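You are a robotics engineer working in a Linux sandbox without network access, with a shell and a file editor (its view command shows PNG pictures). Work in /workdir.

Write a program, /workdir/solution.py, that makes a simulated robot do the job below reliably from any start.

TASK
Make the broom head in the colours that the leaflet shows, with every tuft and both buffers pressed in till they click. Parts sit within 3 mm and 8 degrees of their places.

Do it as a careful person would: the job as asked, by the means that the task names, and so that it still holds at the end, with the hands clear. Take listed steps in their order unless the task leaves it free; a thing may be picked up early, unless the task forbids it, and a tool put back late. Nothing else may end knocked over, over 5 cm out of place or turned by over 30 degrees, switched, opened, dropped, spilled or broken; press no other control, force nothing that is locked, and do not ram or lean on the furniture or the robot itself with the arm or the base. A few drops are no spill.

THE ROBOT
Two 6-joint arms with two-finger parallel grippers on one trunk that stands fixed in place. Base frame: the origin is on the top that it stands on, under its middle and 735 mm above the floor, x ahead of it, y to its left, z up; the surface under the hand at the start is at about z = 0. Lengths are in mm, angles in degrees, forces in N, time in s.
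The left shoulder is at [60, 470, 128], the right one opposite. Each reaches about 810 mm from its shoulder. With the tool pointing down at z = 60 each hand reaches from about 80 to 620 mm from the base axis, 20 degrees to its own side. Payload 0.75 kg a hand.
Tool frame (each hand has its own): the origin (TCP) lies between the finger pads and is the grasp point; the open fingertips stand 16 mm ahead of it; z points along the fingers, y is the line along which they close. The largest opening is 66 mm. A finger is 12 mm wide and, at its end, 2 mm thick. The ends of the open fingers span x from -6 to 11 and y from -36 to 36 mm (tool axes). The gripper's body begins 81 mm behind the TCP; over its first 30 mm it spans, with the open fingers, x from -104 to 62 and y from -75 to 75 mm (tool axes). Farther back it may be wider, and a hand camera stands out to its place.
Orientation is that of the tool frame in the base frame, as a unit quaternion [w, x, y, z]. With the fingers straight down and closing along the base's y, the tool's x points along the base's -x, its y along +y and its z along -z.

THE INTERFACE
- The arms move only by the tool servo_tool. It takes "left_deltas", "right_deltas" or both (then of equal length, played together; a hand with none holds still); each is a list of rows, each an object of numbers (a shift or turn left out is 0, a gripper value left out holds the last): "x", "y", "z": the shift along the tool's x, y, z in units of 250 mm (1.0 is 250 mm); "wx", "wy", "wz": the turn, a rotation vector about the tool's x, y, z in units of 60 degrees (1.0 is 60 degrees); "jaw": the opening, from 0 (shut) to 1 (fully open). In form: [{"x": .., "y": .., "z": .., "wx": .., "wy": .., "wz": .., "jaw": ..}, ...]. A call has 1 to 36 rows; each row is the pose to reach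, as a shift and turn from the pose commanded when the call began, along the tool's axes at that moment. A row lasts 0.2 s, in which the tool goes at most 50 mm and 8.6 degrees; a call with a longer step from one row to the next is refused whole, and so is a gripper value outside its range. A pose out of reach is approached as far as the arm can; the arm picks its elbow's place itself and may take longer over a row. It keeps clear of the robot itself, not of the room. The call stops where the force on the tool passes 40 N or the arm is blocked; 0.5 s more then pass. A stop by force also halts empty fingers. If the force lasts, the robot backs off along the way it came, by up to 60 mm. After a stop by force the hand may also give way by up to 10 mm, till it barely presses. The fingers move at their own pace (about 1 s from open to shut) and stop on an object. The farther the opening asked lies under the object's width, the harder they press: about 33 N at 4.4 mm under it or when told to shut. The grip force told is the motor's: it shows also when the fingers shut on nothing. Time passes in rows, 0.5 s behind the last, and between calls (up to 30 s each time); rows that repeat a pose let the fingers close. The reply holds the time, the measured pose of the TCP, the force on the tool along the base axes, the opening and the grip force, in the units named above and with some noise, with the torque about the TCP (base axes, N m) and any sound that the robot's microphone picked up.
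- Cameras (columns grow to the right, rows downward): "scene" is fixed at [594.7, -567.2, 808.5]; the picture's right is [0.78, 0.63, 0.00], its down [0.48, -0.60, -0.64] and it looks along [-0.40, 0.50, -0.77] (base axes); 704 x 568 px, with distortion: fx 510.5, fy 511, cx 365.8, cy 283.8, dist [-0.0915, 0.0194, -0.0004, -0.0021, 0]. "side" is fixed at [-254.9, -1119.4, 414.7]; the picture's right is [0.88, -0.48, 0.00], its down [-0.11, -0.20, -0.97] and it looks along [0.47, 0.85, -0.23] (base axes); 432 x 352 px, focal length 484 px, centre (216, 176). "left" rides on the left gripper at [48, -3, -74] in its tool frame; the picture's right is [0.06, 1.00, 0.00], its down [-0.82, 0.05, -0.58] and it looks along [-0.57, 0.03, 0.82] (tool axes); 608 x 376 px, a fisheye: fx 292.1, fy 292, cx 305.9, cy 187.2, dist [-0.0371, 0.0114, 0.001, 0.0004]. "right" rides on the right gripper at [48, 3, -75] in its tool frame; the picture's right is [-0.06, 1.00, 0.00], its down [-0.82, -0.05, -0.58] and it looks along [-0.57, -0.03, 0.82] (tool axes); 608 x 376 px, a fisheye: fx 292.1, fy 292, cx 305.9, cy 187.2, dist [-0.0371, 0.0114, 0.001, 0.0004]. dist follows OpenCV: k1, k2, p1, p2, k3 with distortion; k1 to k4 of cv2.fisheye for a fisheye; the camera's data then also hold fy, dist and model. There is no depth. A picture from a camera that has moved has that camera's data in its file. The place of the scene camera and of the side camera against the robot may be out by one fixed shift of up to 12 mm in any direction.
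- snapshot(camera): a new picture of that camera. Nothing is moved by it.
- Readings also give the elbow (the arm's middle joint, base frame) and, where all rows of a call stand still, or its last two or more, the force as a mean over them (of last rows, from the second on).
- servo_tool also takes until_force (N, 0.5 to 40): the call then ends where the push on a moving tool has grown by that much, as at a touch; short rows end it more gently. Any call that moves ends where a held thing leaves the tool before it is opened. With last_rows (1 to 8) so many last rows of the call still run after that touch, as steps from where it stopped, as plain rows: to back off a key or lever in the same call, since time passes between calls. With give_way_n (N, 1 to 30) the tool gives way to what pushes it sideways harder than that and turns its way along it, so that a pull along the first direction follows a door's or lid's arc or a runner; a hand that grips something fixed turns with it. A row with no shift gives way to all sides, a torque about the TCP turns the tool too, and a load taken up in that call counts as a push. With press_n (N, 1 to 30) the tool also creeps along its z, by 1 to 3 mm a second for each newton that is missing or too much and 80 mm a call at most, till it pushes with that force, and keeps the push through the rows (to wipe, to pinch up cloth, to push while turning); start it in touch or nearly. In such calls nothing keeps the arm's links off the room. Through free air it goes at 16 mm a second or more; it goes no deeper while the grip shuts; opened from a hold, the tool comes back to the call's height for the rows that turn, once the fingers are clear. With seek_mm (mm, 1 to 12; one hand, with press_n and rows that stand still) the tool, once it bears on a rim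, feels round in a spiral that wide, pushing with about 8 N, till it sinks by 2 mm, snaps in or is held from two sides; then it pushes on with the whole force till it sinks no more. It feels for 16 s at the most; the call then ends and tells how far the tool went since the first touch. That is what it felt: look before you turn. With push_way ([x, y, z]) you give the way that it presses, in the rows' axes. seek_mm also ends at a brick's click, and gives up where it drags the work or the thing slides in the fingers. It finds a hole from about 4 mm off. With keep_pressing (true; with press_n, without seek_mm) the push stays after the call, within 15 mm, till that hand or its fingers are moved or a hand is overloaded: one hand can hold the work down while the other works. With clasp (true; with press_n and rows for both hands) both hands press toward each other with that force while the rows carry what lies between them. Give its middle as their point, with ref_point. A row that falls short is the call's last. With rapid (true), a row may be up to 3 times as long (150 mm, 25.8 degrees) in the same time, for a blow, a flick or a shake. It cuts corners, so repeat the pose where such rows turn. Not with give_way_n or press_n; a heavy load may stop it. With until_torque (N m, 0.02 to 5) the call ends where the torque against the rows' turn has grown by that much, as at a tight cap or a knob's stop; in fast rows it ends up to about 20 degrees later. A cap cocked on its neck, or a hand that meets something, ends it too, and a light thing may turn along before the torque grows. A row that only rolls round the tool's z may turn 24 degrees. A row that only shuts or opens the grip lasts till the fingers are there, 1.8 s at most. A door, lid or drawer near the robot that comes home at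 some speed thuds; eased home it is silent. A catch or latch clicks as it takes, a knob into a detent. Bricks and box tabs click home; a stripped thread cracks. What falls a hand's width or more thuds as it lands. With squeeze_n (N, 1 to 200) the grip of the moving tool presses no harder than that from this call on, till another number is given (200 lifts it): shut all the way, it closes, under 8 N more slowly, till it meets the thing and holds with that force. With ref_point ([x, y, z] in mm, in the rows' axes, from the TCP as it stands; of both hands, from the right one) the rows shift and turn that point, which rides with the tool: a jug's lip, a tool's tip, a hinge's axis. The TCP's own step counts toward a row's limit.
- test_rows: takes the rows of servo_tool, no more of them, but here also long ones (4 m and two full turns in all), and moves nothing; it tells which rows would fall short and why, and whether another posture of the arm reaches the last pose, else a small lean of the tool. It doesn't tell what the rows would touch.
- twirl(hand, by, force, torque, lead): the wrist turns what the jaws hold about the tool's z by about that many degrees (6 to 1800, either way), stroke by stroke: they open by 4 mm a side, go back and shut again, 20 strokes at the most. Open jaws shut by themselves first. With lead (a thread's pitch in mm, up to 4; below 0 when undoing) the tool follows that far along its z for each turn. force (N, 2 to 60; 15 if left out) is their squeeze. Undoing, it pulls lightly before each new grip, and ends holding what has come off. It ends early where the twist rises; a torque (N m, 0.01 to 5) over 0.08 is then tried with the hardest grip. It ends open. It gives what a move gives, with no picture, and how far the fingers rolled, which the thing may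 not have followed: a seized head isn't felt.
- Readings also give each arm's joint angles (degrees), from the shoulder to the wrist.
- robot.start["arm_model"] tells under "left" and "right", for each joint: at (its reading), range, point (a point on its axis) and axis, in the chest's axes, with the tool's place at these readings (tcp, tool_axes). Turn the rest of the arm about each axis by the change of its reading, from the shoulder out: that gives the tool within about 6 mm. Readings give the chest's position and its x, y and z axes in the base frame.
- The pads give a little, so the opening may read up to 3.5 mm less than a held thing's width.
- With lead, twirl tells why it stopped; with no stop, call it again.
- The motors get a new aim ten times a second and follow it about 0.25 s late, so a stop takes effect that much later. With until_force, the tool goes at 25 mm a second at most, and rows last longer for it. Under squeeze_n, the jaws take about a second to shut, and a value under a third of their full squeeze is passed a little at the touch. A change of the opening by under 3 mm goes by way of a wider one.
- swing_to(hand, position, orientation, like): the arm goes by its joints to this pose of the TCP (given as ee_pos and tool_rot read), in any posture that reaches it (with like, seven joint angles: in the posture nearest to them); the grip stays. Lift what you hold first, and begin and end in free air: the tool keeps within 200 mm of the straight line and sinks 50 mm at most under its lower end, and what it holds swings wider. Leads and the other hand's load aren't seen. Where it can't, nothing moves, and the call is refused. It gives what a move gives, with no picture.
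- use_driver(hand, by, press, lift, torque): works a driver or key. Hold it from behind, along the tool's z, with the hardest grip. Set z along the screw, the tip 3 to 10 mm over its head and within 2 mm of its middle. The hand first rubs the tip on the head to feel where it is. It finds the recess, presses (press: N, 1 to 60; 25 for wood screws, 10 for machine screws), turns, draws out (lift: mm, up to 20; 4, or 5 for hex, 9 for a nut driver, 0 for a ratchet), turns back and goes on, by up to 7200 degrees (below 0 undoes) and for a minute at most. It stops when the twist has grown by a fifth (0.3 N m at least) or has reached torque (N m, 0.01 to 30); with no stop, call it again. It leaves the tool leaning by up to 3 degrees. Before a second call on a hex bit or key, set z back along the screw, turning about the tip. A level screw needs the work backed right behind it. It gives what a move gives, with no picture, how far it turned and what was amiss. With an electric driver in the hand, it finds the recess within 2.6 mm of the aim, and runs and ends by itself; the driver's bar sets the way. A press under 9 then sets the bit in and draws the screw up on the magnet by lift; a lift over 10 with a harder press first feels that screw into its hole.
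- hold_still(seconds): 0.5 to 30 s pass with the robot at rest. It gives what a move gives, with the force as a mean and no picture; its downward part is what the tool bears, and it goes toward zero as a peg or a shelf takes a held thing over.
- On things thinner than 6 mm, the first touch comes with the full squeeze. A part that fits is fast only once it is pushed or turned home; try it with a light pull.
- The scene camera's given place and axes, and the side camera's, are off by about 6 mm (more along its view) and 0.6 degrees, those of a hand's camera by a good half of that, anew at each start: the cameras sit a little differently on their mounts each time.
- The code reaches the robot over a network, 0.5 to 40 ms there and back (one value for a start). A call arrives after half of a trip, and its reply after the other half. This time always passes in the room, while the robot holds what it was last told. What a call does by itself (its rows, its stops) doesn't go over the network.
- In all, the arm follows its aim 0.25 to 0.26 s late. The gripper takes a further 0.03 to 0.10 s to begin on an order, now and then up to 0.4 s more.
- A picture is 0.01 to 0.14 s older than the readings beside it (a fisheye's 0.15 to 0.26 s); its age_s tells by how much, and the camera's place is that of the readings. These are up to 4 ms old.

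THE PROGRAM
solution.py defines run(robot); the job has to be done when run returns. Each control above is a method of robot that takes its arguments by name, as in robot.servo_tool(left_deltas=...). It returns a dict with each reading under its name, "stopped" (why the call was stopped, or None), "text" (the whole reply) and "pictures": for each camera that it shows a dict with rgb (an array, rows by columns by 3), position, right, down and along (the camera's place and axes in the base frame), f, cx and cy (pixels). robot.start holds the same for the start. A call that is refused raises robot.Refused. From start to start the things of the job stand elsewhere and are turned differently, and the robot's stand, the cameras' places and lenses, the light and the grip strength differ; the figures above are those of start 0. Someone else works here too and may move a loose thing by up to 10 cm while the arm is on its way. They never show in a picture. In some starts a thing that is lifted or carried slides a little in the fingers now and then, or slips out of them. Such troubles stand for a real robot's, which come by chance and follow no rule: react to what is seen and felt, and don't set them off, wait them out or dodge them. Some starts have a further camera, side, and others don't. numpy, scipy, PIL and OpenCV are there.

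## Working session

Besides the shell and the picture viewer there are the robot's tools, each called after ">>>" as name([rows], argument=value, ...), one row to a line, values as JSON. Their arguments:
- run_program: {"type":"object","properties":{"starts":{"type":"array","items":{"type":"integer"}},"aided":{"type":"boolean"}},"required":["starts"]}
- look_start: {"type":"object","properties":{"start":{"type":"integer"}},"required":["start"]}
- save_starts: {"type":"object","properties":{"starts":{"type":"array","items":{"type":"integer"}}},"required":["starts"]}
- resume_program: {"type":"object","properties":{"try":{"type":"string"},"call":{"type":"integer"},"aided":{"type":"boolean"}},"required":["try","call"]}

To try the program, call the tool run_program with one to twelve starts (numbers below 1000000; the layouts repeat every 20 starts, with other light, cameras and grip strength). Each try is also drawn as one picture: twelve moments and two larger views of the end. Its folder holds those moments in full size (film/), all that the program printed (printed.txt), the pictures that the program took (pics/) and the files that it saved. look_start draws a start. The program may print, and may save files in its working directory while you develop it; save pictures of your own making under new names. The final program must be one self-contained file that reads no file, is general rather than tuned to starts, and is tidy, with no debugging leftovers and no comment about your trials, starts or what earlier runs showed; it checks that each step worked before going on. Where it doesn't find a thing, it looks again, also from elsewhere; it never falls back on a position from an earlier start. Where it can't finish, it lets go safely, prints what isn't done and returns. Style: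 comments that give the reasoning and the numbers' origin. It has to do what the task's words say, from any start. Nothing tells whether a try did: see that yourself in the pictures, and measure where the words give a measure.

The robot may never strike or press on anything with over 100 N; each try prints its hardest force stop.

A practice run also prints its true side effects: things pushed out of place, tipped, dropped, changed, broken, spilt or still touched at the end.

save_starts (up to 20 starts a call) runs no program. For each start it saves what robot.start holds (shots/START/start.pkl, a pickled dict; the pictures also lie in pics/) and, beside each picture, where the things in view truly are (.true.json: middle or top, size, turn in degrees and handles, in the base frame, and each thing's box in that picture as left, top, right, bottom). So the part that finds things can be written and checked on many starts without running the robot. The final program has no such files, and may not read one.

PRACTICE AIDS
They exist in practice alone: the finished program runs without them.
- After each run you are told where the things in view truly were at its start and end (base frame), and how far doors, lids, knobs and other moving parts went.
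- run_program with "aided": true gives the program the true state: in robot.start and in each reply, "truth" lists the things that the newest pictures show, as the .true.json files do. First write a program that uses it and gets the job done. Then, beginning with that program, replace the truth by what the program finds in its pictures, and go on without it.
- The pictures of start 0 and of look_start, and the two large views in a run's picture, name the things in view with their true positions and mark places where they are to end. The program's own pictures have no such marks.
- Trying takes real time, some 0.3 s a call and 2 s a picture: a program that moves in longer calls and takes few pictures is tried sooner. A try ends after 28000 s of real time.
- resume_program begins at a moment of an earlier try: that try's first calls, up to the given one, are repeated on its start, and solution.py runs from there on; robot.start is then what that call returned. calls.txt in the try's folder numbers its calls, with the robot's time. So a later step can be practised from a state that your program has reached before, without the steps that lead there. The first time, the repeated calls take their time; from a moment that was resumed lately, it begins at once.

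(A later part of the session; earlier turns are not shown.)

```bash
cd /workdir && cat src/e_find.py src/f_plan.py
```

```text
class Bench:
    """The things that stay put. BOXES are in the stock's frame: (x, y) of the middle, half sizes, top."""

    BOXES = np.array([(82.5, 0, 167.5, 400, MAT_Z), (125, 230, 50, 115, RACK_Z), (125, -230, 50, 115, RACK_Z),
                      (0, 0, 52, 122, STEP_Z), (0, 0, 30, 190, STEP_Z), (0, 0, 38, 175, STEP_Z),
                      (0, 0, 38, 140, STOCK_Z)])
    SHEET, SHEET_SLOPE = (420, 297), 60     # the leaflet is an A3 sheet on a sloping stand

    def __init__(self, stock, arms):
        self.stock, self.arms, self.sheet = stock, arms, None

    @property
    def seats(self):
        """Where the tip of a peg rests in each hole: the stock's 14, then the racks', which go through."""
        racks = [np.c_[RACK_HOLES + rack, np.full(7, MAT_Z - STOCK_Z)] for rack in self.BOXES[1:3, :2]]
        return self.stock.at(np.concatenate([np.c_[STOCK_HOLES, np.full(14, -HOLE_DEPTH)]] + racks))

    def height(self, points, margin=0.0):
        """The top of what lies under these points; the table is at 0."""
        local = self.stock.local(points)
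        top = np.zeros(local.shape[:-1])
        for x, y, half_x, half_y, z in self.BOXES:
            over = (np.abs(local[..., 0] - x) < half_x + margin) & (np.abs(local[..., 1] - y) < half_y + margin)
            top = np.where(over, np.maximum(top, z), top)
        return top

    def clearances(self, kind, feet, axes):
        """For poses of a part: how far its underside is over the bench, at nine places along it."""
        if kind == "buffer":        # round the rim of its lower face
            side = np.cross(axes, [0.01, 0, 1])
            side /= np.linalg.norm(side, axis=1, keepdims=True)
            rim = ring(8)[:, :2] @ np.stack([side, np.cross(side, axes)], axis=1) * (BUFFER_R - 2)
            points = (feet + (axes[:, 2:] < 0) * BUFFER_HEIGHT * axes)[:, None] + rim
        else:
            points = feet[:, None] + SECTIONS[:, :1] * axes[:, None]
            points[..., 2] -= SECTIONS[:, 1] * np.hypot(axes[:, :1], axes[:, 1:2])
        return points[..., 2] - self.height(points, -2)

    def unrest(self, kind, feet, axes):
        """A cost for poses that sink into the bench or are not borne on both sides of their middle.

        It grows slowly, as a part may also lean on something that is not known.
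        """
        gaps = self.clearances(kind, feet, axes)
        halves = (gaps, gaps) if kind == "buffer" else (gaps[:, :6], gaps[:, 4:])
        return sum(0.03 * np.log1p((half.min(axis=1) / 2.5) ** 2) for half in halves)

    def laid_down(self, middles, headings):
        """(feet, axes) of tufts that have their middles over these points, point these ways, and lie as low as they can."""
        level = np.c_[np.cos(headings), np.sin(headings), 0 * headings]
        along = SECTIONS[:, 0] - TUFT_LENGTH / 2
        least = self.height(middles[:, None] + along[:, None] * level[:, None]) + SECTIONS[:, 1]
        slopes = np.arange(-0.6, 0.61, 0.04)
        heights = (least[:, None] - slopes[:, None] * (along - 5)).max(axis=2)      # of its weight, 5 mm toward the head
        rise = slopes[heights.argmin(axis=1)][:, None]
        axes = level * np.sqrt(1 - rise ** 2) + rise * UP
        return np.c_[middles[:, :2], heights.min(axis=1) - 5 * rise[:, 0]] - TUFT_LENGTH / 2 * axes, axes

    def distance_to_uprights(self, points):
        """From points to the leaflet on its stand, the arms' feet and the camera post; below 0 inside."""
        corner, axes = self.sheet
        along, up, out = np.moveaxis((points - corner) @ axes, -1, 0)
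        gaps = [np.maximum(np.maximum(out, np.abs(along) - self.SHEET[0] / 2), np.maximum(-up, up - self.SHEET[1]))]
        for centre, radius, top in [((0, 0), 50, 900)] + [(arm.shoulder[:2], 105, 90) for arm in self.arms]:
            gaps.append(np.maximum(np.linalg.norm(points[..., :2] - centre, axis=-1) - radius, points[..., 2] - top))
        return np.min(gaps, axis=0)

    def interpret(self, view):
        """Give a view its evidence: for each of KINDS a picture, 0 to 255, of what looks like it.

        Colours are ratios to the board's colour, which takes out light, exposure and cast. Typical logs
        (lightness, red-green, green-blue): cream (0, .04, .07), golden (-.6, .36, .72), dark (-1.6, .33,
        .27), rubber (-1.35, 0, -.08), stock (-.2, .25, .32), rack (-.85, .4, .25). Cream is so near the
        board's colour that the grain of the bristles has to be there too.
        """
        points = self.stock.at(level_grid(np.arange(-75, 245, 12), np.arange(-390, 391, 12), MAT_Z - STOCK_Z))
        bare = points[(self.height(points, 12) == MAT_Z) & (view.sample(view.clear, points) > 0.9)]
        bare = bare[np.argsort(np.linalg.norm(bare - view.eye, axis=1))[:300]]
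        if len(bare) >= 20:
            view.arm.board_colour = np.median(view.sample(view.rgb, bare), axis=0)
        view.board_colour = view.arm.board_colour
        colour = view.rgb / view.board_colour
        r, g, b = np.log(smooth(colour, 1) + 0.02).transpose(2, 0, 1)
        light, red, yellow = (r + g + b) / 3, r - g, g - b
        grey = np.log(colour.mean(axis=2) + 0.1)
        grain = smooth(np.abs(smooth(grey, 0.7) - smooth(grey, 1.8)), 2)
        cream = (ramp(red + yellow, 0.02, 0.07) * ramp(red + yellow, 0.34, 0.26) * ramp(red, -0.01, 0.015)
                 * ramp(yellow, -0.03, 0.01) * ramp(light, -0.85, -0.55) * ramp(grain, 0.007, 0.014))
        golden = ramp(yellow, 0.42, 0.56) * ramp(red, 0.6, 0.5) * ramp(light, -1.7, -1.4)
        dark = ramp(light, -1.0, -1.3) * ramp(red, 0.12, 0.2) * ramp(red, 0.6, 0.5) * ramp(yellow, 0.62, 0.5)
        rubber = ramp(light, -0.85, -1.1) * ramp(red, 0.14, 0.08)
        # Thin lines are only mixed colours at edges.
        view.evidence = [(255 * smooth(cv2.morphologyEx(x, cv2.MORPH_OPEN, np.ones((5, 5))), 0.8)).astype(np.uint8)
                         for x in (cream, golden, dark, rubber)]
        return view

    def find_sheet(self, views):
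        """Place the leaflet by its light lower edge against the table behind the board, then by its sides."""
        xs, ys = np.arange(252.0, 330), np.arange(-150.0, 151, 6) - self.stock.place[1]
        light = np.log(mosaic(views, self.stock.at(level_grid(xs, ys, 4 - STOCK_Z))).mean(axis=2) + 0.05)
        rise = np.clip(np.nan_to_num(ndimage.gaussian_filter1d(light, 1.5, axis=0, order=1)), -0.1, 0.1)
        columns, slants = np.arange(len(ys)), np.tan(np.radians(np.arange(-8, 8.1, 0.5)))
        rows = np.arange(len(xs))[:, None, None] - slants[:, None] * (ys - ys.mean())
        lines = ndimage.map_coordinates(rise, [rows, columns + 0 * rows], order=1).mean(axis=2)
        i, k = np.unravel_index(lines.argmax(), lines.shape)
        foot = self.stock.at([xs[i], ys.mean(), 4 - STOCK_Z])
        # Its axes: to the right as it is read, up along the slope, and out of the paper.
        axes = rz(self.stock.place[3] + math.degrees(math.atan(slants[k])) - 90) @ rx(self.SHEET_SLOPE)
        half = self.SHEET[0] // 2
        along = np.arange(-half - 130.0, half + 131, 2)
        light = np.log(mosaic(views, foot + level_grid(along, np.arange(6, 80, 6), 0) @ axes.T).mean(axis=2) + 0.05)
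        rise = np.nan_to_num(ndimage.gaussian_filter1d(light, 1.5, axis=0, order=1)).mean(axis=1)
        self.sheet = foot + axes[:, 0] * (along[(rise[:-half] - rise[half:]).argmax()] + half), axes

    def read_leaflet(self, views):
        """The kind of tuft for each of STOCK_HOLES, from the panel "from above"; None if it is not plain.

        The panel is the sheet's lower right one. It draws the stock as a bar of 134 by 29 mm with
        the tufts as dots, 15.1 by 15.8 mm apart, which are told by their colour against the wood.
        """
        foot, axes = self.sheet
        picture = mosaic(views, foot + level_grid(np.arange(35.0, 215), np.arange(25.0, 110), 0) @ axes.T)
        logs = np.nan_to_num(np.log(picture + 0.05)).astype(np.float32)
        bar = np.pad(np.full((134, 29), 1 / (134 * 29)), 6, constant_values=-1 / (146 * 41 - 134 * 29))
        fits = cv2.matchTemplate(-logs[..., 2], bar.astype(np.float32), cv2.TM_CCORR)
        middle = np.array(np.unravel_index(fits.argmax(), fits.shape)) + (np.array(bar.shape) - 1) / 2
        dots = middle + STOCK_HOLES[:, ::-1] * [-15.1 / 40, 15.8 / 42]
        dot, left, right = (View.at(smooth(logs, 1.0), (dots + [shift, 0])[:, ::-1]) for shift in (0, -7.5, 7.5))
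        red, _, blue = (dot - (left + right) / 2).T
        kinds = np.select([(blue > 0.35) & (red > 0), (blue < 0.2) & (red > -0.05), red < -0.25], KINDS[:3], "")
        return kinds.tolist() if fits.max() > 0.5 and all(kinds) else None


def mosaic(views, points):
    """The median colour of the points in the views that show them from near; NaN where none does."""
    colours = np.array([np.where(((view.sample(view.clear, points) > 0.9)
                                  & (np.linalg.norm(points - view.eye, axis=-1) < 430))[..., None],
                                 view.sample(view.rgb, points) / view.board_colour, np.nan) for view in views])
    count = np.sum(~np.isnan(colours), axis=0)
    ordered = np.sort(colours, axis=0)      # NaN sorts last
    return sum(np.take_along_axis(ordered, k[None], axis=0)[0] for k in (np.maximum(count - 1, 0) // 2, count // 2)) / 2


def occupancy(views, points):
    """For each kind, 0 to 1: how well the views agree that it fills these points.

    A view in which a point looks like another part says nothing, as that part may stand in the way.
    """
    votes = np.zeros((5, len(points)), np.float32)
    for view in views:
        weight = ramp(np.linalg.norm(points - view.eye, axis=1), 450, 300)
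        near = np.flatnonzero(weight)
        if len(near):
            pixels = view.project(points[near])
            weight = weight[near] * view.at(view.clear, pixels)
            looks = np.array([view.at(layer, pixels) for layer in view.evidence]) / 255
            votes[:, near] += weight * np.vstack([looks, np.clip(1 - looks.sum(axis=0), 0, 1)])
    return votes[:4] / (votes[:4] + 1.5 * votes[4] + 0.6)


def views_of(views, part, most=7):
    """The nearest views that show most of the part."""
    points = part.at(np.linspace(0, part.length, 5))
    shown = [view for view in views if view.sample(view.clear, points).mean() > 0.55]
    return sorted(shown, key=lambda view: np.linalg.norm(view.eye - points[2]))[:most]


def without(view, parts):
    """A copy of the view in which these parts are blanked out, so that their outlines prove no other part."""
    view = copy.copy(view)
    view.clear = view.clear.copy()
    for part in parts:
        side = unit(np.cross(part.axis, [1, 0.1, 0.01]))
        spokes = ring(12)[:, :2] @ [side, np.cross(side, part.axis)]
        points = np.concatenate([part.at(h) + (part.radius(h) + 2) * spokes for h in np.linspace(0, part.length + 2, 4)])
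        if np.all((points - view.eye) @ view.axes[:, 2] > 0):
            cv2.fillConvexPoly(view.clear, cv2.convexHull(view.project(points).astype(np.int32)), 0)
    return view


def fit_lying(views, bench, kind, spot):
    """Some fits (match, part) of a part that lies or leans near spot."""
    n = np.arange(400)
    z = 1 - 1.4 * (n + 0.5) / len(n)        # a spiral of directions, down to 24 degrees under the level
    ways = np.c_[np.sqrt(1 - z * z) * np.cos(2.4 * n), np.sqrt(1 - z * z) * np.sin(2.4 * n), z]
    if kind == "buffer":
        ways = ways[z > -0.1][::2]
        families = [(spot - ways * BUFFER_HEIGHT / 2, ways)]
    else:
        axes = np.tile(ways, (6, 1))
        places, headings = np.repeat(spot + square(32, 4), 36, axis=0), np.tile(np.radians(np.arange(0, 360, 10)), 17 * 17)
        families = [(spot - axes * np.repeat(np.arange(28, 74, 9), len(n))[:, None], axes), bench.laid_down(places, headings)]
    starts = []
    for feet, axes in families:
        unrest = bench.unrest(kind, feet, axes)
        if kind != "buffer":
            sign = np.mean([occupancy(views, feet + h * axes)[KINDS.index(kind)] for h in (6, 28, 39, 51, 63, 74)], axis=0)
            best = np.argsort(unrest - sign)[:250]
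            feet, axes, unrest = feet[best], axes[best], unrest[best]
        scores = match(views, kind, feet, axes, 2.0) - unrest
        starts += zip(scores, feet, axes)
    starts.sort(key=first, reverse=True)
    # Which end is the head shows only in the details, so the best poses that differ are all refined.
    tried = []
    for _, foot, axis in starts:
        if len(tried) < 3 and all(math.dist(foot, other) > 14 for other in tried):
            tried.append(foot)
            part = Part(kind, foot, axis)
            yield fit_free(views, part, bench), part


class Search:
    """Finds loose parts in a set of views: the occupancy proposes poses, and their outlines decide."""

    PITCH, ORIGIN = 5.0, np.array([110.0, -570.0, 5.0])     # the grid covers the board and a hand's width round it

    def __init__(self, views, bench, known):
        self.views, self.bench, self.known = views, bench, list(known)
        self.grid = self.ORIGIN + self.PITCH * np.moveaxis(np.indices((104, 229, 24)), 0, -1)
        self.free = (self.grid[..., 2] > bench.height(self.grid, 3) + 1) & (bench.distance_to_uprights(self.grid) > 6)
        self.volume = np.zeros((4,) + self.free.shape, np.float32)

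    def weigh(self):
        self.volume[:, self.free] = occupancy(self.views, self.grid[self.free])
        for part in self.known:
            self.erase(part)

    def filled(self, kind, points):
        cells = np.moveaxis((points - self.ORIGIN) / self.PITCH, -1, 0)
        return ndimage.map_coordinates(self.volume[KINDS.index(kind)], cells, order=1)

    def fill(self, part):
        return self.filled(part.kind, part.at(np.linspace(0.4, 0.9, 6) * part.length)).mean()

    def erase(self, part):
        middle = ((part.middle - self.ORIGIN) / self.PITCH).astype(int)
        near = tuple(slice(max(0, k - 14), k + 15) for k in middle)
        self.volume[(slice(None),) + near] *= part.distance(self.grid[near]) > 6

    def upright(self, kind):
        """Parts that stand on what is under them, or in a hole there."""
        floor = self.grid[:, :, 0] * [1, 1, 0]
        floor[..., 2] = self.bench.height(floor)
        if kind == "buffer":        # a black disc with none around it
            r = self.PITCH * np.hypot(*np.mgrid[-6:7, -6:7])
            disc, around = r < 15, (r > 24) & (r < 32)
            signs = ndimage.convolve(self.filled(kind, floor + 11 * UP), disc / disc.sum() - around / around.sum())
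        else:
            signs = smooth(np.mean([self.filled(kind, floor + h * UP) for h in range(30, 67, 9)], axis=0), 0.7)
        for place in peaks(signs, 7, 0.3)[:12]:
            x, y, z = floor[place]
            heights = {z, float(self.bench.height(floor[place], 6)), float(self.bench.height(floor[place], -6))}
            if kind != "buffer":
                heights |= {seat[2] for seat in self.bench.seats if math.dist(seat[:2], (x, y)) < 8}
            parts = [Part(kind, (x, y, z)) for z in heights]
            views = views_of(self.views, parts[0])
            if len(views) >= 2:
                yield max(((fit_upright(views, part), part) for part in parts), key=first)

    def tilted(self, kind, most):
        """Parts at any angle through the densest spots that are left."""
        for cell in peaks(ndimage.gaussian_filter(self.volume[KINDS.index(kind)], 1.0), 7, 0.25)[:most]:
            views = views_of(self.views, Part("buffer", self.grid[cell]))
            if len(views) >= 2:
                yield from fit_lying(views, self.bench, kind, self.grid[cell])

    def parts(self, wanted, least):
        """The parts that match by least or more, the best first, and as many of each kind as wanted at the most."""
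        wanted, doubtful, before = dict(wanted), [], len(self.known)

        def take(candidates, limit):
            for quality, part in sorted(candidates, key=first, reverse=True):
                if quality > limit(part) and self.fill(part) > 0.2 and wanted[part.kind] > 0:
                    wanted[part.kind] -= 1
                    self.known.append(part)
                    self.erase(part)
                else:
                    doubtful.append((quality, part))

        self.weigh()
        # A buffer that leans on an edge still matches a level one by 0.85.
        take([found for kind in KINDS if wanted[kind] for found in self.upright(kind)], lambda part: 0.65 if part.is_tuft else 0.9)
        if any(wanted.values()):
            self.views = [without(view, self.known) for view in self.views]
            self.weigh()
            take(doubtful + [found for kind in KINDS if wanted[kind] for found in self.tilted(kind, 4 + 2 * wanted[kind])], lambda part: least)
        return self.known[before:]


def peaks(values, width, least):
    """Indices of the local maxima above least, highest first."""
    found = np.argwhere((values == ndimage.maximum_filter(values, width)) & (values > least))
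    return sorted(map(tuple, found), key=lambda index: -values[index])
# Heights of the TCP: fingertips clear a set tuft (102 high) at OVER, and so does a held tuft at CARRY.
OVER, CARRY = 140.0, 190.0
TCP, FINGERTIPS = np.zeros(3), np.array([4.5, 0, 16])       # in the tool's frame


@lru_cache
def hand_points(opening):
    """Points on the fingers, as the hand's camera shows them, and on the body, as the robot's description bounds it."""
    z = np.arange(16.0, -81, -6)
    low, high, thick = (np.interp(-z, (-16, 0, 20, 45, 62), sizes)
                        for sizes in ((-1, -6, -10, -17, -22), (10, 12, 17, 26, 32), (2, 6, 10, 16, 26)))
    fingers = [np.c_[x, side * (opening / 2 + y), z] for x in (low, (low + high) / 2, high)
               for y in (0 * z, thick) for side in (-1, 1)]

    def box(*spans):
        grid = np.stack(np.meshgrid(*[np.linspace(a, b, round((b - a) / 17) + 1) for a, b in spans]), -1).reshape(-1, 3)
        return grid[np.any((grid == grid.min(axis=0)) | (grid == grid.max(axis=0)), axis=1)]

    body = box((-104, 62), (-75, 75), (-111, -81)), box((34, 62), (-17, 17), (-81, -64)), box((-45, 45), (-45, 45), (-240, -111))
    return np.concatenate(fingers), np.concatenate(body)


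class Grasp:
    """A way to hold a part: its axis leans against the fingers, foot toward the camera, and a point on it is at pad."""

    def __init__(self, kind, lean, pad, h):
        axis = -ry(lean)[:, 2]
        self.held, self.lean = Part(kind, pad - h * axis, axis), lean
        self.by_tips = pad[2] > 0

    @staticmethod
    def all_for(kind):
        """Some lean lets the camera see the foot; more gives reach; much takes up what lies, by the fingertips."""
        if kind == "buffer":
            return [Grasp(kind, lean, (4, 0, 10), 10.5) for lean in (8, 18, 28, 45)]
        return ([Grasp(kind, lean, (2.5, 0, 0), 70) for lean in (14, 22, 29, 35)]
                + [Grasp(kind, lean, (4, 0, 7), 62) for lean in (35, 42, 48, 68, 90, -90)])


def opening_for(part, letting_go=False):
    """7 mm to spare on each side when coming down on a part, 3 mm when letting go between others."""
    return 2 * (HEAD_R if part.is_tuft else BUFFER_R) + (6 if letting_go else 14)


def aligned(held, place, axes):
    """The pose nearest to this attitude that has the held part at place."""
    axes = shortest_turn(axes @ held.axis, place.axis) @ axes
    return place.foot - axes @ held.foot, axes


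class Planner:
    """Chooses hand, grasp and attitude so that the hand keeps clear of everything, and the next move of a part."""

    def __init__(self, bench, arms):
        self.bench, self.arms = bench, arms

    def crowding(self, p, axes, opening, others):
        """A cost for the hand's way straight down to this pose; infinite if it would touch anything."""
        fingers, body = (p + points @ axes.T for points in hand_points(opening))
        beside_board = np.abs(self.bench.stock.local(body)[:, 1]) > 400     # other work, up to 45 mm high, lies there
        floor = np.maximum(self.bench.height(body, 10), 45 * beside_board)
        gaps = [(fingers[:, 2] - self.bench.height(fingers, 2)).min() * 4, (body[:, 2] - floor).min() - 4]
        points = np.concatenate([fingers, body])
        gaps.append(self.bench.distance_to_uprights(points).min() - 8)
        low = points[points[:, 2] < 125]
        for other in others:
            near = low[np.linalg.norm(low - other.middle, axis=1) < 100]
            if len(near):
                gaps.append(other.distance(near + np.arange(0, 81, 16)[:, None, None] * UP).min() - 2)
        return np.inf if min(gaps) < 0 else np.sum(6 * np.exp(-np.array(gaps) / 4))

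    def best_pose(self, arm, held, place, others, letting_go=False):
        """(cost, pose) of the best turn of the hand about the part's axis that has the held part at place."""
        if letting_go and place.upright and -held.axis[2] < math.cos(math.radians(54)):
            return np.inf, None     # seen from the side, the foot's distance from the camera is too unsure for a hole
        frame = rz(heading(place.axis)) @ ry(math.degrees(math.acos(min(1, place.axis[2]))))
        upright = shortest_turn(DOWN @ held.axis, UP) @ DOWN
        poses = []
        for roll in range(0, 360, 15):
            axes = frame @ rz(roll) @ upright
            p = place.foot - axes @ held.foot
            if axes[2, 2] < -0.3 and abs(axes[2, 1]) < 0.35:       # from above, with the fingers side by side
                strain = max(arm.strain(p, axes), arm.strain(np.r_[p[:2], OVER], axes))
                if strain < 1 and arm.strain(*arm.within_reach(np.r_[p[:2], CARRY], axes)) < 1.05:
                    poses.append((2 * strain ** 4 + 5 * abs(axes[2, 1]), (p, axes)))
        best = np.inf, None
        for cost, pose in sorted(poses, key=first):
            if cost < best[0]:
                best = min(best, (cost + self.crowding(*pose, opening_for(held, letting_go), others), pose), key=first)
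        return best

    def is_free(self, place, others):
        """No other part is at this place or over it."""
        h = np.linspace(0, place.length, 9)
        column = place.at(h) + np.arange(0, 81, 10)[:, None, None] * UP
        return all((other.distance(column) - place.radius(h)).min() > 3 for other in others)

    def stands(self, kind):
        """Where a part may wait between two grasps: a tuft in a rack or lying on the board, a buffer on the board."""
        spots = self.bench.stock.at(level_grid((-40, 20, 95, 150, 205), (-340, -260, -70, 0, 70, 260, 340), MAT_Z - STOCK_Z))
        spots = spots[self.bench.height(spots, 30) == MAT_Z]
        if kind == "buffer":
            return [Part(kind, spot) for spot in spots]
        axes = [rz(yaw) @ unit([HEAD_TO, 0, HEAD_R - PEG_R]) for yaw in range(0, 360, 90)]
        # It is let go 4 mm up, which keeps the fingertips off the board.
        lying = [Part(kind, spot + (PEG_R + 4) * UP - 40 * axis * [1, 1, 0], axis) for spot in spots for axis in axes]
        return ([Part(kind, seat) for seat in self.bench.seats[len(STOCK_HOLES):]]
                + [part for part in lying if np.all(self.bench.height(part.at([0, 40, 80]), 14) == MAT_Z)])

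    def next_move(self, part, goals, others, relays):
        """(cost, arm, grasp, pose to pick at, place) for the first leg of the part's best way to a goal.

        The way goes by that many stands. It is found backward from the goals; None if there is none.
        """
        grasps = Grasp.all_for(part.kind)

        @lru_cache(None)
        def way(arm, grasp, place, letting_go):
            if place.is_tuft and not (place.upright or grasp.by_tips) or (place in goals and abs(grasp.lean) > 35):
                return np.inf, None
            return self.best_pose(arm, grasp.held, place, others, letting_go)

        def best_leg(start, ends):
            best = (np.inf,)
            for grasp in grasps:
                for arm in self.arms:
                    cost = abs(grasp.lean) / 10 + grasp.by_tips
                    if cost + ends[0][0] < best[0]:
                        picking, pose = way(arm, grasp, start, False)
                        for rest, end in ends:
                            total = cost + picking + rest + math.dist(start.foot, end.foot) / 200
                            if total < best[0]:
                                best = min(best, (total + way(arm, grasp, end, True)[0], arm, grasp, pose, end), key=first)
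            return best

        ends = [(0, goal) for goal in goals if self.is_free(goal, others)]
        stands = [stand for stand in self.stands(part.kind) if relays and self.is_free(stand, others)]
        for _ in range(relays):
            ends = sorted([(best_leg(stand, ends)[0], stand) for stand in stands if ends], key=first)
            ends = [end for end in ends if end[0] < np.inf]
        move = best_leg(part, ends) if ends else (np.inf,)
        return move if move[0] < np.inf else None
```

```bash
cd /workdir && cat src/dbg.py s1.py h2.py q1.py dev.py ed.py; ls runs | tail -30
```

```text
import pickle, time, traceback, builtins
class Spy:
    """dev only: records calls"""
    def __init__(s,robot): s._r=robot; s.start=robot.start; s.Refused=robot.Refused; s.log=[('start',{},s.cp(robot.start))]; s.truth=robot.start.get('truth'); s.t=0
    def cp(s,r):
        d={k:v for k,v in r.items() if k!='pictures'}; d['pictures']={c:{a:b for a,b in p.items() if a!='rgb'} for c,p in r.get('pictures',{}).items()}; return d
    def __getattr__(s,n):
        f=getattr(s._r,n)
        def g(**k):
            r=f(**k); s.log.append((n,k,s.cp(r))); s.truth=r.get('truth',s.truth); s.t=r.get('time_s',s.t)
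            extra={a:b for a,b in r.items() if not a.startswith(('left','right','chest')) and a not in('text','pictures','truth','time_s','taken','head pan, tilt','stops so far') and b}
            if extra: say('   reply',n,extra)
            return r
        return g
SPY=None; _F=None; KEEP=[]; JOB=None
def fmt(x):
    if isinstance(x,np.ndarray): return np.round(x,2 if np.abs(x).max(initial=0)<=1 else 1).tolist()
    if isinstance(x,(float,np.floating)): return round(float(x),2)
    if isinstance(x,Part): return '%s%s%s'%(x.kind,fmt(x.foot),'' if x.axis[2]==1 else fmt(x.axis))
    if isinstance(x,Arm): return x.name
    return x
def say(*a):
    global _F
    if _F is None: _F=open('say.txt','w')
    builtins.print('%d %.0fs'%(len(SPY.log)-1,SPY.t),*map(fmt,a),file=_F,flush=True)
def print(*a): say('PRINT',*a); builtins.print(len(SPY.log)-1,*a)
def keep(tag,**k): KEEP.append((len(SPY.log)-1,tag,k))
def T3(p): return (p.kind,p.foot.copy(),p.axis.copy())
def wrap(owner,name,before=None,after=None):
    f=owner[name] if isinstance(owner,dict) else getattr(owner,name)
    def g(*a,**k):
        if before: before(*a,**k)
        r=f(*a,**k)
        if after: after(r,*a,**k)
        return r
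    if isinstance(owner,dict): owner[name]=g
    else: setattr(owner,name,g)
def state(j): return dict(err=[a.error for a in j.arms],plates=[p.place.copy() for p in j.calibration.plates],sheet=j.bench.sheet,seats=[T3(p) for p in j.seats],placed=[j.seats.index(p) for p in j.placed],loose=[T3(p) for p in j.loose],busy=j.busy and j.busy.name,held=j.held and T3(j.held),board=[a.board_colour for a in j.arms])
def restore(j,S):
    for a,e,b in zip(j.arms,S['err'],S['board']): a.error=e; a.board_colour=b
    j.calibration.stock=Plate(STOCK_HOLES,S['plates'][0]); j.bench=Bench(j.calibration.stock,j.arms); j.bench.sheet=S['sheet']; j.planner=Planner(j.bench,j.arms)
    j.seats=[Part(*p) for p in S['seats']]; j.placed=[j.seats[i] for i in S['placed']]; j.loose=[Part(*p) for p in S['loose']]
    j.busy={a.name:a for a in j.arms}.get(S['busy']); j.held=S['held'] and Part(*S['held'])
    for a in j.arms: a.swing(*a.pose)
def near_truth(p):
    c=p.at(p.length/2); T=[t for t in SPY.truth or [] if p.kind in t['name']]
    if not T: return ''
    t=min(T,key=lambda t:math.dist(c,t['centre'])); return 'truth-%s tilt %s'%(fmt(np.array(t['centre'])-c),t['tilt'])
G=globals(); PICK=[0]; PRE=[None]; TRY=[0]; GOAL=[None]; CFG=dict(inject=None,resume=None); RNG=np.random.default_rng(1)
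wrap(Job,'take_stock',after=lambda r,j,l:(say('STOCK',j.missing(),*[p for p in j.loose if not p.upright]),keep('stock',**state(j))))
wrap(Job,'next_move',before=lambda j,k:keep('state',**state(j)))
wrap(Job,'next_move',after=lambda r,j,k:say('PICK',r[1],r[0],'L',r[2].lean,'q',r[1].aim(*aligned(r[2].held,r[0],r[3])).round()))
wrap(Job,'pick',after=lambda r,j,a,*x:say('  gap',a.gap,j.held))
wrap(Job,'put',before=lambda j,a,p:(say(' PUT',p,'seat' if p in j.seats else 'stand'),TRY.__setitem__(0,0)))
wrap(Job,'poke',before=lambda j,a,p,s,ax:say('POKE',a,s))
QS=[]
wrap(G,'fit_upright',after=lambda r,*a:QS.append(r)); wrap(G,'fit_free',after=lambda r,*a:QS.append(r))
_insp=Job.inspect
def _inspect(j,a,p,ax):
    QS.clear()
    try: _insp(j,a,p,ax)
    finally: say('  look',max(QS,default=0.),p,near_truth(p),np.array(QS)); keep('look',part=T3(p),q=max(QS,default=0))
Job.inspect=_inspect
wrap(Job,'look_over',after=lambda r,j:(say('OVER',len(j.placed)),keep('over',**state(j))))
_travel=Job.travel
def _chaos(j,a,p,ax,jaw=None):
    if j.held and CFG.get('drops') and math.dist(a.pose[0][:2],p[:2])>60 and RNG.random()<CFG['rate']:
        CFG['drops']-=1; f=RNG.uniform(.1,1); q=a.pose[0]+f*(p-a.pose[0]); q[2]=p[2]; _travel(j,a,q,ax); a.grip(45); a.grip(0); say('PRINT dev drop',q)
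        raise Trouble('dropped')
    _travel(j,a,p,ax,jaw)
Job.travel=_chaos
wrap(G,'fit_held',before=lambda v,p,s:PRE.__setitem__(0,T3(p)),after=lambda r,v,p,s:(say('  held',r,p.into(*v.tool),'gap',v.gap,'q',v.q.round(),near_truth(p)),keep('held',part=T3(p),prior=PRE[0],q=r)))
wrap(Job,'drift',after=lambda r,*a:say('  drift',r))
_over=Job.bring_over
def _bring(j,a,place):
    ax,goal=_over(j,a,place); TRY[0]+=1
    if CFG['inject'] and TRY[0]==1 and place in j.seats:
        d=rz(RNG.uniform(0,360))[:,0]*RNG.choice(CFG['inject'][not place.is_tuft]); say('  inject',np.linalg.norm(d),d); goal=goal+d
    return ax,goal
Job.bring_over=_bring
_lower=Arm.lower
def _low(a,pt,goal,free=0.0):
    n=len(SPY.log); GOAL[0]=goal; T=[a.where(pt)-goal]; sv=a.servo
    def servo(*x): sv(*x); T.append(a.where(pt)-goal)
    a.servo=servo
    try: r=_lower(a,pt,goal,free)
    finally: del a.servo
    T=np.array(T); cross=T[np.abs(T[:,2]-free).argmin()]
    say('  lower',r,'n',len(T)-1,'start',T[0],'cross',cross,'end',T[-1],'F',a.force); keep('lower',T=T,free=free,arm=a.name,n0=n-1); return r
Arm.lower=_low
wrap(Arm,'push',after=lambda r,a,pt,f:say('    push',float(f),'at',a.where(pt)-GOAL[0],'F',a.force))
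wrap(Job,'__init__',after=lambda r,j,robot:G.__setitem__('JOB',j))
_know=Job.get_to_know_the_bench
def _get(j):
    global RNG
    RNG=np.random.default_rng(int(abs(sum(SPY.start['left_ee_pos']))*10))
    if not SPY.start['time_s']: return _know(j)
    name,call=CFG['resume']; K=pickle.load(open(f'/workdir/runs/{name}/log.pkl','rb'))[1]
    restore(j,[k for i,t,k in K if t=='state' and i<=call][-1])
Job.get_to_know_the_bench=_get
_run=run
def run(robot):
    global SPY
    SPY=Spy(robot)
    try: _run(SPY)
    except Exception: say(traceback.format_exc()); builtins.print(traceback.format_exc()[-600:])
    finally: pickle.dump((SPY.log,KEEP),open('log.pkl','wb'))
import sys,re
for d in sys.argv[1:]:
    print('==',d); line=''
    for l in open(f'runs/{d}/say.txt'):
        w=l.split()
        if len(w)<3 or not w[0].isdigit(): line+='\n'+l.rstrip(); continue
        if w[2]=='PICK': print(line); line=f"{w[0]} {w[3][0]} {w[4].split('[')[0][:4]} L{l.split(' L ')[1].split()[0]}"
        elif w[2]=='POKE': print(line); line=f"{w[0]} POKE"
        elif w[2]=='look': line+=f' look{w[3]}'
        elif w[2]=='PUT': line+=' >'+w[-1]
        elif w[2]=='held': tilt='/'+l.split('tilt')[-1].strip() if 'tilt' in l else ''; line+=f' h{w[3]}{tilt}'
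        elif w[2]=='inject': line+=f' I{w[3]}' if float(w[3]) else ''
        elif w[2]=='lower':
            c=eval(l.split('cross ')[1].split(' end')[0]); line+=f' |{float(w[3]):.0f}(n{w[5]},x{(c[0]**2+c[1]**2)**.5:.1f})'
        elif w[2]=='push' and float(w[3])>2: line+=f' p{float(w[3]):.0f}'
        elif 'snap' in l: line+=' CLICK'
        elif w[2]=='reply': line+=' {'+l.split('{')[1].strip()[:50]
        elif w[2]=='PRINT': line+=' !'+l.split('PRINT')[1].strip().replace('Trying again: ','')[:70]
        elif w[2]=='STOCK': line+=' S'+''.join(re.findall(r": (-?\d+)",l))
    print(line,w[1])
from dev import *
import sys
def draw(v,p,im,k=1,col=(0,255,0)):
    a=unit(np.cross(p.axis,[1,0,.1])); b=np.cross(p.axis,a)
    for h,r in (((0,PEG_R),(PEG_LENGTH,FERRULE_R),(FERRULE_TO,FERRULE_R),(HEAD_TO,HEAD_R)) if p.is_tuft else ((0,BUFFER_R),(16,BUFFER_R),(16,BORE_R))):
        for u in v.project(p.at(h)+ring(20)@np.array([a,b,p.axis])*r): cv2.circle(im,tuple(((u+.5)*k-.5).round().astype(int).tolist()),1,col,-1)
def dots(v,P,im,k,col):
    for u in v.project(P): cv2.circle(im,tuple(((u+.5)*k-.5).round().astype(int).tolist()),1,col,-1)
def setup(run):
    L,K=load(run); S=[k for k in K if k[1] in('state','stock')][0][2]; arms,V=views(L,S['err'])
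    B=Bench(Plate(STOCK_HOLES,S['plates'][0]),list(arms.values())); B.sheet=S['sheet']; return L,K,arms,V,B
if __name__=='__main__':
  ims=[]
  for run in sys.argv[1:]:
    L,K,arms,V,B=setup(run)
    for i,t,k in K:
        if t in('held',) and k['part'][0]=='buffer' and i<600:
            v=V[i]; im=cv2.resize(bgr(255*(v.rgb/220)**.55),None,fx=2,fy=2,interpolation=cv2.INTER_CUBIC); draw(v,Part(*k['part']),im,2)
            for pin in PINS: dots(v,B.stock.at([*pin,33-36])+ring(12)*3.6,im,2,(0,0,255))
            ims.append(im[230:630,420:820])
  mont(ims[:8],4,'v/a.png')
from dev import *
import sys,time
for s in sys.argv[1:]:
    P,sheet,pl=pickle.load(open(f'/tmp/parts{s}.pkl','rb'))
    class R: start=pickle.load(open('shots/0/start.pkl','rb'))
    arms=[Arm(R,h) for h in('left','right')]; st=Plate(STOCK_HOLES,pl); B=Bench(st,arms); B.sheet=sheet; PL=Planner(B,arms)
    loose=[Part(*p) for p in P]; cols=['dark','golden','cream','cream','cream','golden','dark']*2
    seats=[Part(k,x) for k,x in zip(cols,B.seats)]+[Part('buffer',st.at([*xy,STEP_Z-STOCK_Z])) for xy in PINS]; placed=[]
    print('start',s,pl); t0=time.time(); out=[]
    for kind in KINDS:
        while True:
            goals=[g for g in seats if g.kind==kind and g not in placed]
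            parts=sorted([p for p in loose if p.kind==kind],key=lambda p:-abs(st.local(p.foot)[1]))
            if not goals or not parts: break
            t=time.time()
            mv=next(((p,m) for r in range(4) for p in parts for m in [PL.next_move(p,goals,[o for o in loose+placed if o is not p],r)] if m),None)
            if mv is None: print('   STUCK',[(p.kind,p.foot,p.axis) for p in parts]); break
            p,(c,arm,g,pose,end)=mv; loose.remove(p); (placed if end in goals else loose).append(end)
            if end in goals and c<9 and time.time()-t<4: out.append(f'{kind[0]}{arm.name[0].upper()}{g.lean}:{c:.0f}')
            else: out.append(f'\n   {kind} {st.local(p.foot).round()} {p.axis} {arm.name} L{g.lean} c{c:.1f} q{arm.aim(*pose).round()} -> {st.local(end.foot).round()} {end.axis} {time.time()-t:.0f}s\n  ')
            if len(out)>30: break
    print('  ',*out,'total %.0fs'%(time.time()-t0))
import glob,pickle,cv2,numpy as np,json
np.set_printoptions(suppress=True,linewidth=170,precision=2)
for f in sorted(glob.glob('/workdir/src/[a-z]_*.py')): exec(compile(open(f).read(),f,'exec'))
from mont import mont
def load(d):
    o=pickle.load(open(f'/workdir/runs/{d}/log.pkl','rb'))
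    if isinstance(o,list): return [('snapshot' if r['tag']=='snap' else r['tag'],{},r) for r in o],[]
    import os
    files=iter(sorted((f for f in os.listdir(f'/workdir/runs/{d}/pics') if f.endswith('png') and not f.startswith('000')),key=lambda f:int(f.split('_')[0])))
    for n,k,r in o[0][1:]:
        for c,p in r.get('pictures',{}).items():
            if 'rgb' not in p:
                f=next(files); assert c in f; p['rgb']=cv2.imread(f'/workdir/runs/{d}/pics/{f}')[...,::-1].copy()
    return o
def views(L,err=None):
    class R: start=L[0][2]
    arms={h:Arm(R,h) for h in('left','right')}; V={}
    if err is not None: arms['left'].error,arms['right'].error=[np.r_[e,np.zeros(17-len(e))] for e in err]
    for i,(n,k,r) in enumerate(L):
        if 'left_ee_pos' in r:
            for a in arms.values(): a.read(r)
        for h in arms:
            if h in r.get('pictures',{}) and i>0: V[i]=View(arms[h],r['pictures'][h])
    return arms,V
def bgr(a): return np.clip(a,0,255).astype(np.uint8)[...,::-1].copy()
def truth(s):
    T={}
    for c in ('scene','left','right','side'):
        for t in json.load(open(f'/workdir/shots/{s%20}/pics/000_{c}.true.json'))['things']: T[(t['name'],tuple(t['centre']))]=t
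    return list(T.values())
def scene(s):
    L,K=load(s); C=pickle.load(open(f'/tmp/cal_{s}.pkl','rb')); arms,V=views(L,C['err'])
    T={}
    for n,k,r in L:
        for t in r.get('truth',[]): T[(t['name'],tuple(t['centre']))]=t
    return arms,list(V.values()),Plate(STOCK_HOLES,C['plates'][0]),[Plate(RACK_HOLES,p) for p in C['plates'][1:]],list(T.values())
def sub(f,*pairs):
    f='/workdir/'+f; s=open(f).read()
    for a,b in pairs:
        assert s.count(a)==1,(f,a,s.count(a)); s=s.replace(a,b)
    open(f,'w').write(s)
def between(f,a,b,new):
    f='/workdir/'+f; s=open(f).read(); i=s.index(a); j=s.index(b,i) if b else len(s); open(f,'w').write(s[:i]+new+s[j:])
010_start14
010_start9
011_start0
012_start0
013_start0
013_start14
013_start9
014_start0
015_start0
015_start9
016_start16
016_start2
016_start3
016_start8
017_start11
017_start12
017_start17
017_start2
017_start5
017_start8
018_start1
018_start10
018_start11
018_start15
018_start17
018_start2
018_start4
018_start6
018_start7
018_start8
```

```bash
cd /workdir && python3 s1.py 018_start17 018_start2 018_start1 | cut -c1-260
```

```text
== 018_start17
 S0000
123 l crea L35 look1.08 |1(n3,x0.6) >seat h0.91/9 h0.81/9 |9(n11,x1.2) p6 p10 p15 p20 p25
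163 l crea L14
163 POKE |-0(n9,x0.6) p6 p10 p15 p20 p25
181 l crea L14 look0.73 |0(n3,x0.6) >seat h0.99/1 h1.04/1 |0(n12,x1.0) p6 CLICK p10
214 l crea L14 look0.87 |0(n3,x0.3) >seat h1.09/1 h1.09/1 |0(n9,x0.6) p6 CLICK p10
244 l crea L14 look0.91 |-1(n4,x0.5) >seat h1.04/3 h1.0/1 |0(n14,x0.9) p6 CLICK p10
280 r crea L14 look0.58 |0(n4,x0.3) >seat h0.97/1 h1.15/1 CLICK |0(n9,x1.1)
310 r crea L14 look0.83 |0(n4,x0.5) >seat h1.14/0 h1.13/1 |0(n10,x0.9) p6 CLICK p10
342 r gold L14 look1.03 |0(n3,x0.3) >seat h1.04/1 h0.98/1 |-0(n10,x0.2) p6 CLICK p10
373 l gold L14 look0.91 |-2(n4,x0.5) >seat h0.88/1 h0.9/0 CLICK |-1(n10,x0.1)
404 l gold L14 look0.9 |-0(n4,x0.5) >seat h0.91/0 h0.92/2 |0(n11,x0.3) p6 CLICK p10
437 r gold L14 look0.94 |-1(n4,x0.7) >seat h0.87/1 h0.99/1 |1(n11,x0.2) p6 CLICK p10
471 l dark L14 look0.91 |-0(n5,x1.2) >seat h0.9/1 h0.92/0 CLICK |2(n10,x0.7)
503 r dark L14 look0.83 |0(n4,x0.7) >seat h0.91/1 h0.91/1 |1(n10,x1.1) p6 CLICK p10
536 l dark L14 look0.94 |1(n3,x0.3) >seat h0.92/1 h0.91/1 |1(n13,x0.5) p6 CLICK p10
571 r dark L14 look1.01 |0(n3,x0.5) >seat h0.96/1 h0.97/1 |-0(n10,x0.8) p6 CLICK p10
603 r buff L8 look1.13 |0(n4,x0.3) >seat h0.93/1 |13(n10,x0.7) h0.96/2 CLICK |1(n12,x1.0)
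651 r buff L18 look1.15 |1(n4,x0.6) >stand h0.92/0 |0(n5,x0.6)
676 l buff L8 look1.12 |-0(n4,x0.5) >seat h0.93/0 CLICK |0(n11,x0.4) !no cream part is found that can be brought to a seat S1000 S0000 !no cream part is found that can be brought to a seat S0000 !no cream part is found that can be brought to a seat S1000 S0000
== 018_start2
 S0000
123 l crea L35 look1.08 |-0(n4,x0.3) >seat h0.88/5 h0.73/4 CLICK |2(n10,x0.3)
158 l crea L14 look0.88 |0(n4,x0.2) >seat h1.03/0 h1.1/1 CLICK |2(n9,x0.4)
187 l crea L14 look0.79 |-0(n3,x0.6) >seat h1.02/0 h0.97/1 CLICK |0(n9,x0.2)
215 r crea L14 look0.83 |1(n3,x1.0) >seat h0.93/0 h1.03/1 |1(n11,x0.7) p6 CLICK p10
248 l crea L14 look0.86 |0(n2,x0.7) >seat h0.96/1 h1.0/1 CLICK |2(n8,x0.4)
275 l crea L14 look0.96 |-2(n3,x0.7) >seat h0.99/1 h0.98/1 CLICK |0(n11,x0.4)
305 r gold L14 look1.03 |1(n3,x0.5) >seat {'heard': 'thud'} !dev drop [235.7, -62.0, 190.0] !dropped S0000
361 r gold L14 look1.02 |0(n4,x0.1) >seat h1.08/1 h1.06/1 |0(n13,x0.2) p6 CLICK p10
396 l gold L14 look0.97 |0(n3,x0.1) >seat h0.94/1 h0.91/1 CLICK |1(n9,x0.4)
425 r gold L68 look1.09 |-0(n2,x1.0) >stand h0.84/90 h0.88/89 |1(n5,x0.4)
453 r gold L42 look1.16 |0(n4,x0.6) >stand h1.0/4 h1.01/4 |1(n12,x0.2)
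489 r gold L14 look0.91 |0(n5,x0.2) >seat h1.1/1 h1.1/1 |1(n13,x1.0) p6 CLICK p10 !no golden part is found that can be brought to a seat S0000 !no golden part is found that can be brought to a seat S0000 !no golden part is found that can be brought to a seat S
== 018_start1
 S0000
123 l crea L14 look0.84 |-0(n3,x0.6) >seat {'heard': 'thud'} !dev drop [289.0, 60.4, 190.0] !dropped S0000
179 l crea L14 look0.98 |0(n3,x0.4) >seat h1.05/1 h1.1/0 |1(n9,x0.9) p6 CLICK p10
209 r crea L14 look0.89 |1(n3,x0.7) >seat h1.08/2 h1.19/1 |0(n11,x1.1) p6 CLICK p10
242 l crea L14 look0.87 |-1(n3,x0.8) >seat h0.98/2 h1.09/1 CLICK |-1(n11,x0.3)
273 l crea L14 look1.01 |-1(n3,x0.7) >seat h1.05/1 h1.08/0 CLICK |1(n10,x1.3)
302 r crea L14 look1.08 |-1(n2,x1.5) >seat h1.27/1 h1.28/0 |-0(n13,x1.7) p6 CLICK p10
336 l crea L14 look0.86 |1(n3,x0.6) >seat h1.03/1 h1.02/1 CLICK |0(n8,x0.6)
364 r gold L14 look0.88 |0(n3,x0.5) >seat h0.91/1 h0.91/1 CLICK |-0(n10,x1.0)
394 r gold L14 look1.01 |-0(n3,x0.2) >seat !dev drop [244.6, -11.3, 190.0] !dropped S0100 S0000
492 r gold L14 look1.02 |-0(n3,x0.7) >seat h1.1/2 h1.08/2 |-0(n14,x0.6) CLICK p6
527 r gold L14 look0.94 |-1(n3,x0.3) >seat h0.98/1 h1.04/1 |1(n10,x1.4) CLICK p6 !no golden part is found that can be brought to a seat S0000 !no golden part is found that can be brought to a seat S0100 S0000 !no golden part is found that can be brought to a s
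```

```bash
cd /workdir && sed -n 1,32p runs/018_start17/say.txt | cut -c1-330; ls runs/018_start17 runs/018_start17/film; grep -n "STOCK\|OVER" runs/018_start17/say.txt | cut -c1-250
```

```text
123 159s STOCK {'cream': 0, 'golden': 0, 'dark': 0, 'buffer': 0} cream[379.3, 364.1, 7.3][-0.02, 0.86, 0.51]
123 159s PICK left cream[379.3, 364.1, 7.3][-0.02, 0.86, 0.51] L 35 q [8.0, -73.0, 114.0, -31.0, 59.0, -66.0]
130 189s   look 1.08 cream[377.1, 362.6, 4.4][0.02, 0.83, 0.56] truth-[-9.0, 6.2, 0.3] tilt 64 [1.1, 1.1, 0.8, 0.8]
135 196s   lower 0.79 n 3 start [0.7, 1.1, 9.2] cross [-0.53, -0.28, 0.79] end [-0.53, -0.28, 0.79] F [0.6, 0.0, 0.6]
136 198s   gap 21.4 cream[38.8, -0.0, 58.5][-0.57, 0.0, -0.82]
136 198s  PUT cream[234.3, 2.7, 22.0] seat
140 209s   held 0.91 cream[38.7, -4.4, 60.9][-0.55, 0.06, -0.83] gap 21.4 q [-56.0, -63.0, 72.0, -35.0, 70.0, 72.0] truth-[-3.1, 3.7, 3.5] tilt 9
143 212s   held 0.81 cream[38.4, -4.2, 61.1][-0.55, 0.06, -0.83] gap 21.4 q [-57.0, -63.0, 81.0, -35.0, 59.0, 77.0] truth-[-4.3, 3.2, 4.4] tilt 9
143 212s   drift [0.72, 0.23, 0.0]
155 223s   lower 8.8 n 11 start [1.4, 1.8, 27.8] cross [1.1, 0.4, 14.4] end [-0.7, -3.2, 8.8] F [0.9, -1.9, 6.8]
156 224s     push 6.0 at [-0.8, -3.4, 8.8] F [-0.7, 0.9, 3.8]
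157 225s     push 10.0 at [-0.7, -3.3, 8.7] F [-1.3, 0.3, 5.7]
158 226s     push 15.0 at [-0.7, -3.3, 8.6] F [-0.6, -0.7, 12.0]
159 227s     push 20.0 at [-1.2, -4.2, 8.3] F [-2.6, -0.1, 16.2]
160 228s     push 25.0 at [-3.3, -6.6, 7.5] F [-2.0, -1.1, 20.2]
161 229s     push 2.0 at [-3.8, -6.9, 7.8] F [-0.2, 0.2, 0.3]
163 231s PICK left cream[234.3, 2.7, 22.0] L 14 q [-64.0, -54.0, 71.0, -14.0, 68.0, 60.0]
163 231s POKE left cream[234.3, 2.7, 22.0]
174 243s   lower -0.27 n 9 start [-0.5, 0.4, 24.5] cross [0.1, -0.6, 17.6] end [-0.01, 0.45, -0.27] F [0.1, -0.6, 1.3]
175 244s     push 6.0 at [1.3, 1.2, -1.2] F [0.3, -0.1, 1.4]
176 245s     push 10.0 at [1.5, 3.1, -6.7] F [0.9, -0.5, 1.2]
177 246s     push 15.0 at [1.2, 6.9, -18.3] F [0.8, 0.5, 0.2]
178 247s     push 20.0 at [1.4, 12.3, -35.3] F [-0.5, 0.0, 0.9]
179 248s     push 25.0 at [1.5, 19.7, -57.9] F [-0.1, -0.9, 0.9]
180 249s     push 0.0 at [1.8, 20.2, -58.6] F [0.0, -0.1, -1.3]
181 250s PICK left cream[301.0, 352.4, 12.0] L 14 q [-15.0, -91.0, 123.0, -18.0, 58.0, 83.0]
184 255s   look 0.73 cream[301.7, 353.2, 12.0] truth-[-8.7, 2.8, 0.0] tilt 0 [0.73]
189 261s   lower 0.03 n 3 start [0.6, 1.3, 7.9] cross [0.59, 0.17, 0.03] end [0.59, 0.17, 0.03] F [1.2, 0.9, 0.0]
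190 262s   gap 21.4 cream[19.1, 0.0, 68.1][-0.24, -0.0, -0.97]
190 262s  PUT cream[192.3, 3.3, 22.0] seat
193 269s   held 0.99 cream[19.3, 1.2, 67.7][-0.24, -0.01, -0.97] gap 21.4 q [-78.0, -56.0, 56.0, 12.0, 90.0, -79.0] truth-[-3.1, 1.8, -0.5] tilt 1
196 271s   held 1.04 cream[18.5, 1.2, 68.7][-0.23, -0.01, -0.97] gap 21.4 q [-78.0, -56.0, 65.0, 13.0, 81.0, -81.0] truth-[-3.8, 2.0, 0.9] tilt 1
runs/018_start17:
calls.txt
film
film.png
log.pkl
pics
printed.txt
say.txt
solution.py

runs/018_start17/film:
00_0s.png
01_52s.png
02_108s.png
03_191s.png
04_297s.png
05_454s.png
06_621s.png
07_813s.png
08_1000s.png
09_1241s.png
10_1535s.png
11_1821s.png
1:123 159s STOCK {'cream': 0, 'golden': 0, 'dark': 0, 'buffer': 0} cream[379.3, 364.1, 7.3][-0.02, 0.86, 0.51]
222:721 924s OVER 15
224:765 972s STOCK {'cream': 1, 'golden': 0, 'dark': 0, 'buffer': 0}
225:808 1027s STOCK {'cream': 0, 'golden': 0, 'dark': 0, 'buffer': 0} cream[261.3, -31.0, 40.0][-0.92, -0.35, 0.17]
227:852 1095s STOCK {'cream': 0, 'golden': 0, 'dark': 0, 'buffer': 0} cream[254.9, -26.3, 41.2][-0.89, -0.41, 0.19]
229:896 1157s STOCK {'cream': 1, 'golden': 0, 'dark': 0, 'buffer': 0}
230:939 1220s STOCK {'cream': 0, 'golden': 0, 'dark': 0, 'buffer': 0} cream[263.5, -45.1, 46.3][-1.0, -0.05, 0.03]
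232:983 1291s STOCK {'cream': 0, 'golden': 0, 'dark': 0, 'buffer': 0} cream[238.1, 1.9, 41.8][-0.6, -0.79, 0.14]
234:1027 1355s STOCK {'cream': 0, 'golden': 0, 'dark': 0, 'buffer': 0} cream[234.8, 5.0, 42.4][-0.44, -0.89, 0.1]
236:1071 1418s STOCK {'cream': 1, 'golden': 0, 'dark': 0, 'buffer': 0}
237:1114 1477s STOCK {'cream': 0, 'golden': 0, 'dark': 0, 'buffer': 0} cream[235.0, 4.7, 42.2][-0.44, -0.89, 0.12]
239:1158 1546s STOCK {'cream': 1, 'golden': 0, 'dark': 0, 'buffer': 0}
240:1201 1607s STOCK {'cream': 0, 'golden': 0, 'dark': 0, 'buffer': 0} cream[263.6, -43.6, 51.9][-1.0, -0.07, -0.05]
242:1245 1679s STOCK {'cream': 0, 'golden': 0, 'dark': 0, 'buffer': 0} cream[235.1, 4.6, 42.0][-0.45, -0.88, 0.13]
244:1289 1747s STOCK {'cream': 0, 'golden': 0, 'dark': 0, 'buffer': 0} cream[235.4, 5.2, 43.1][-0.45, -0.89, 0.07]
246:1333 1808s STOCK {'cream': 0, 'golden': 0, 'dark': 0, 'buffer': 0} cream[235.2, 5.2, 43.2][-0.44, -0.89, 0.07]
```

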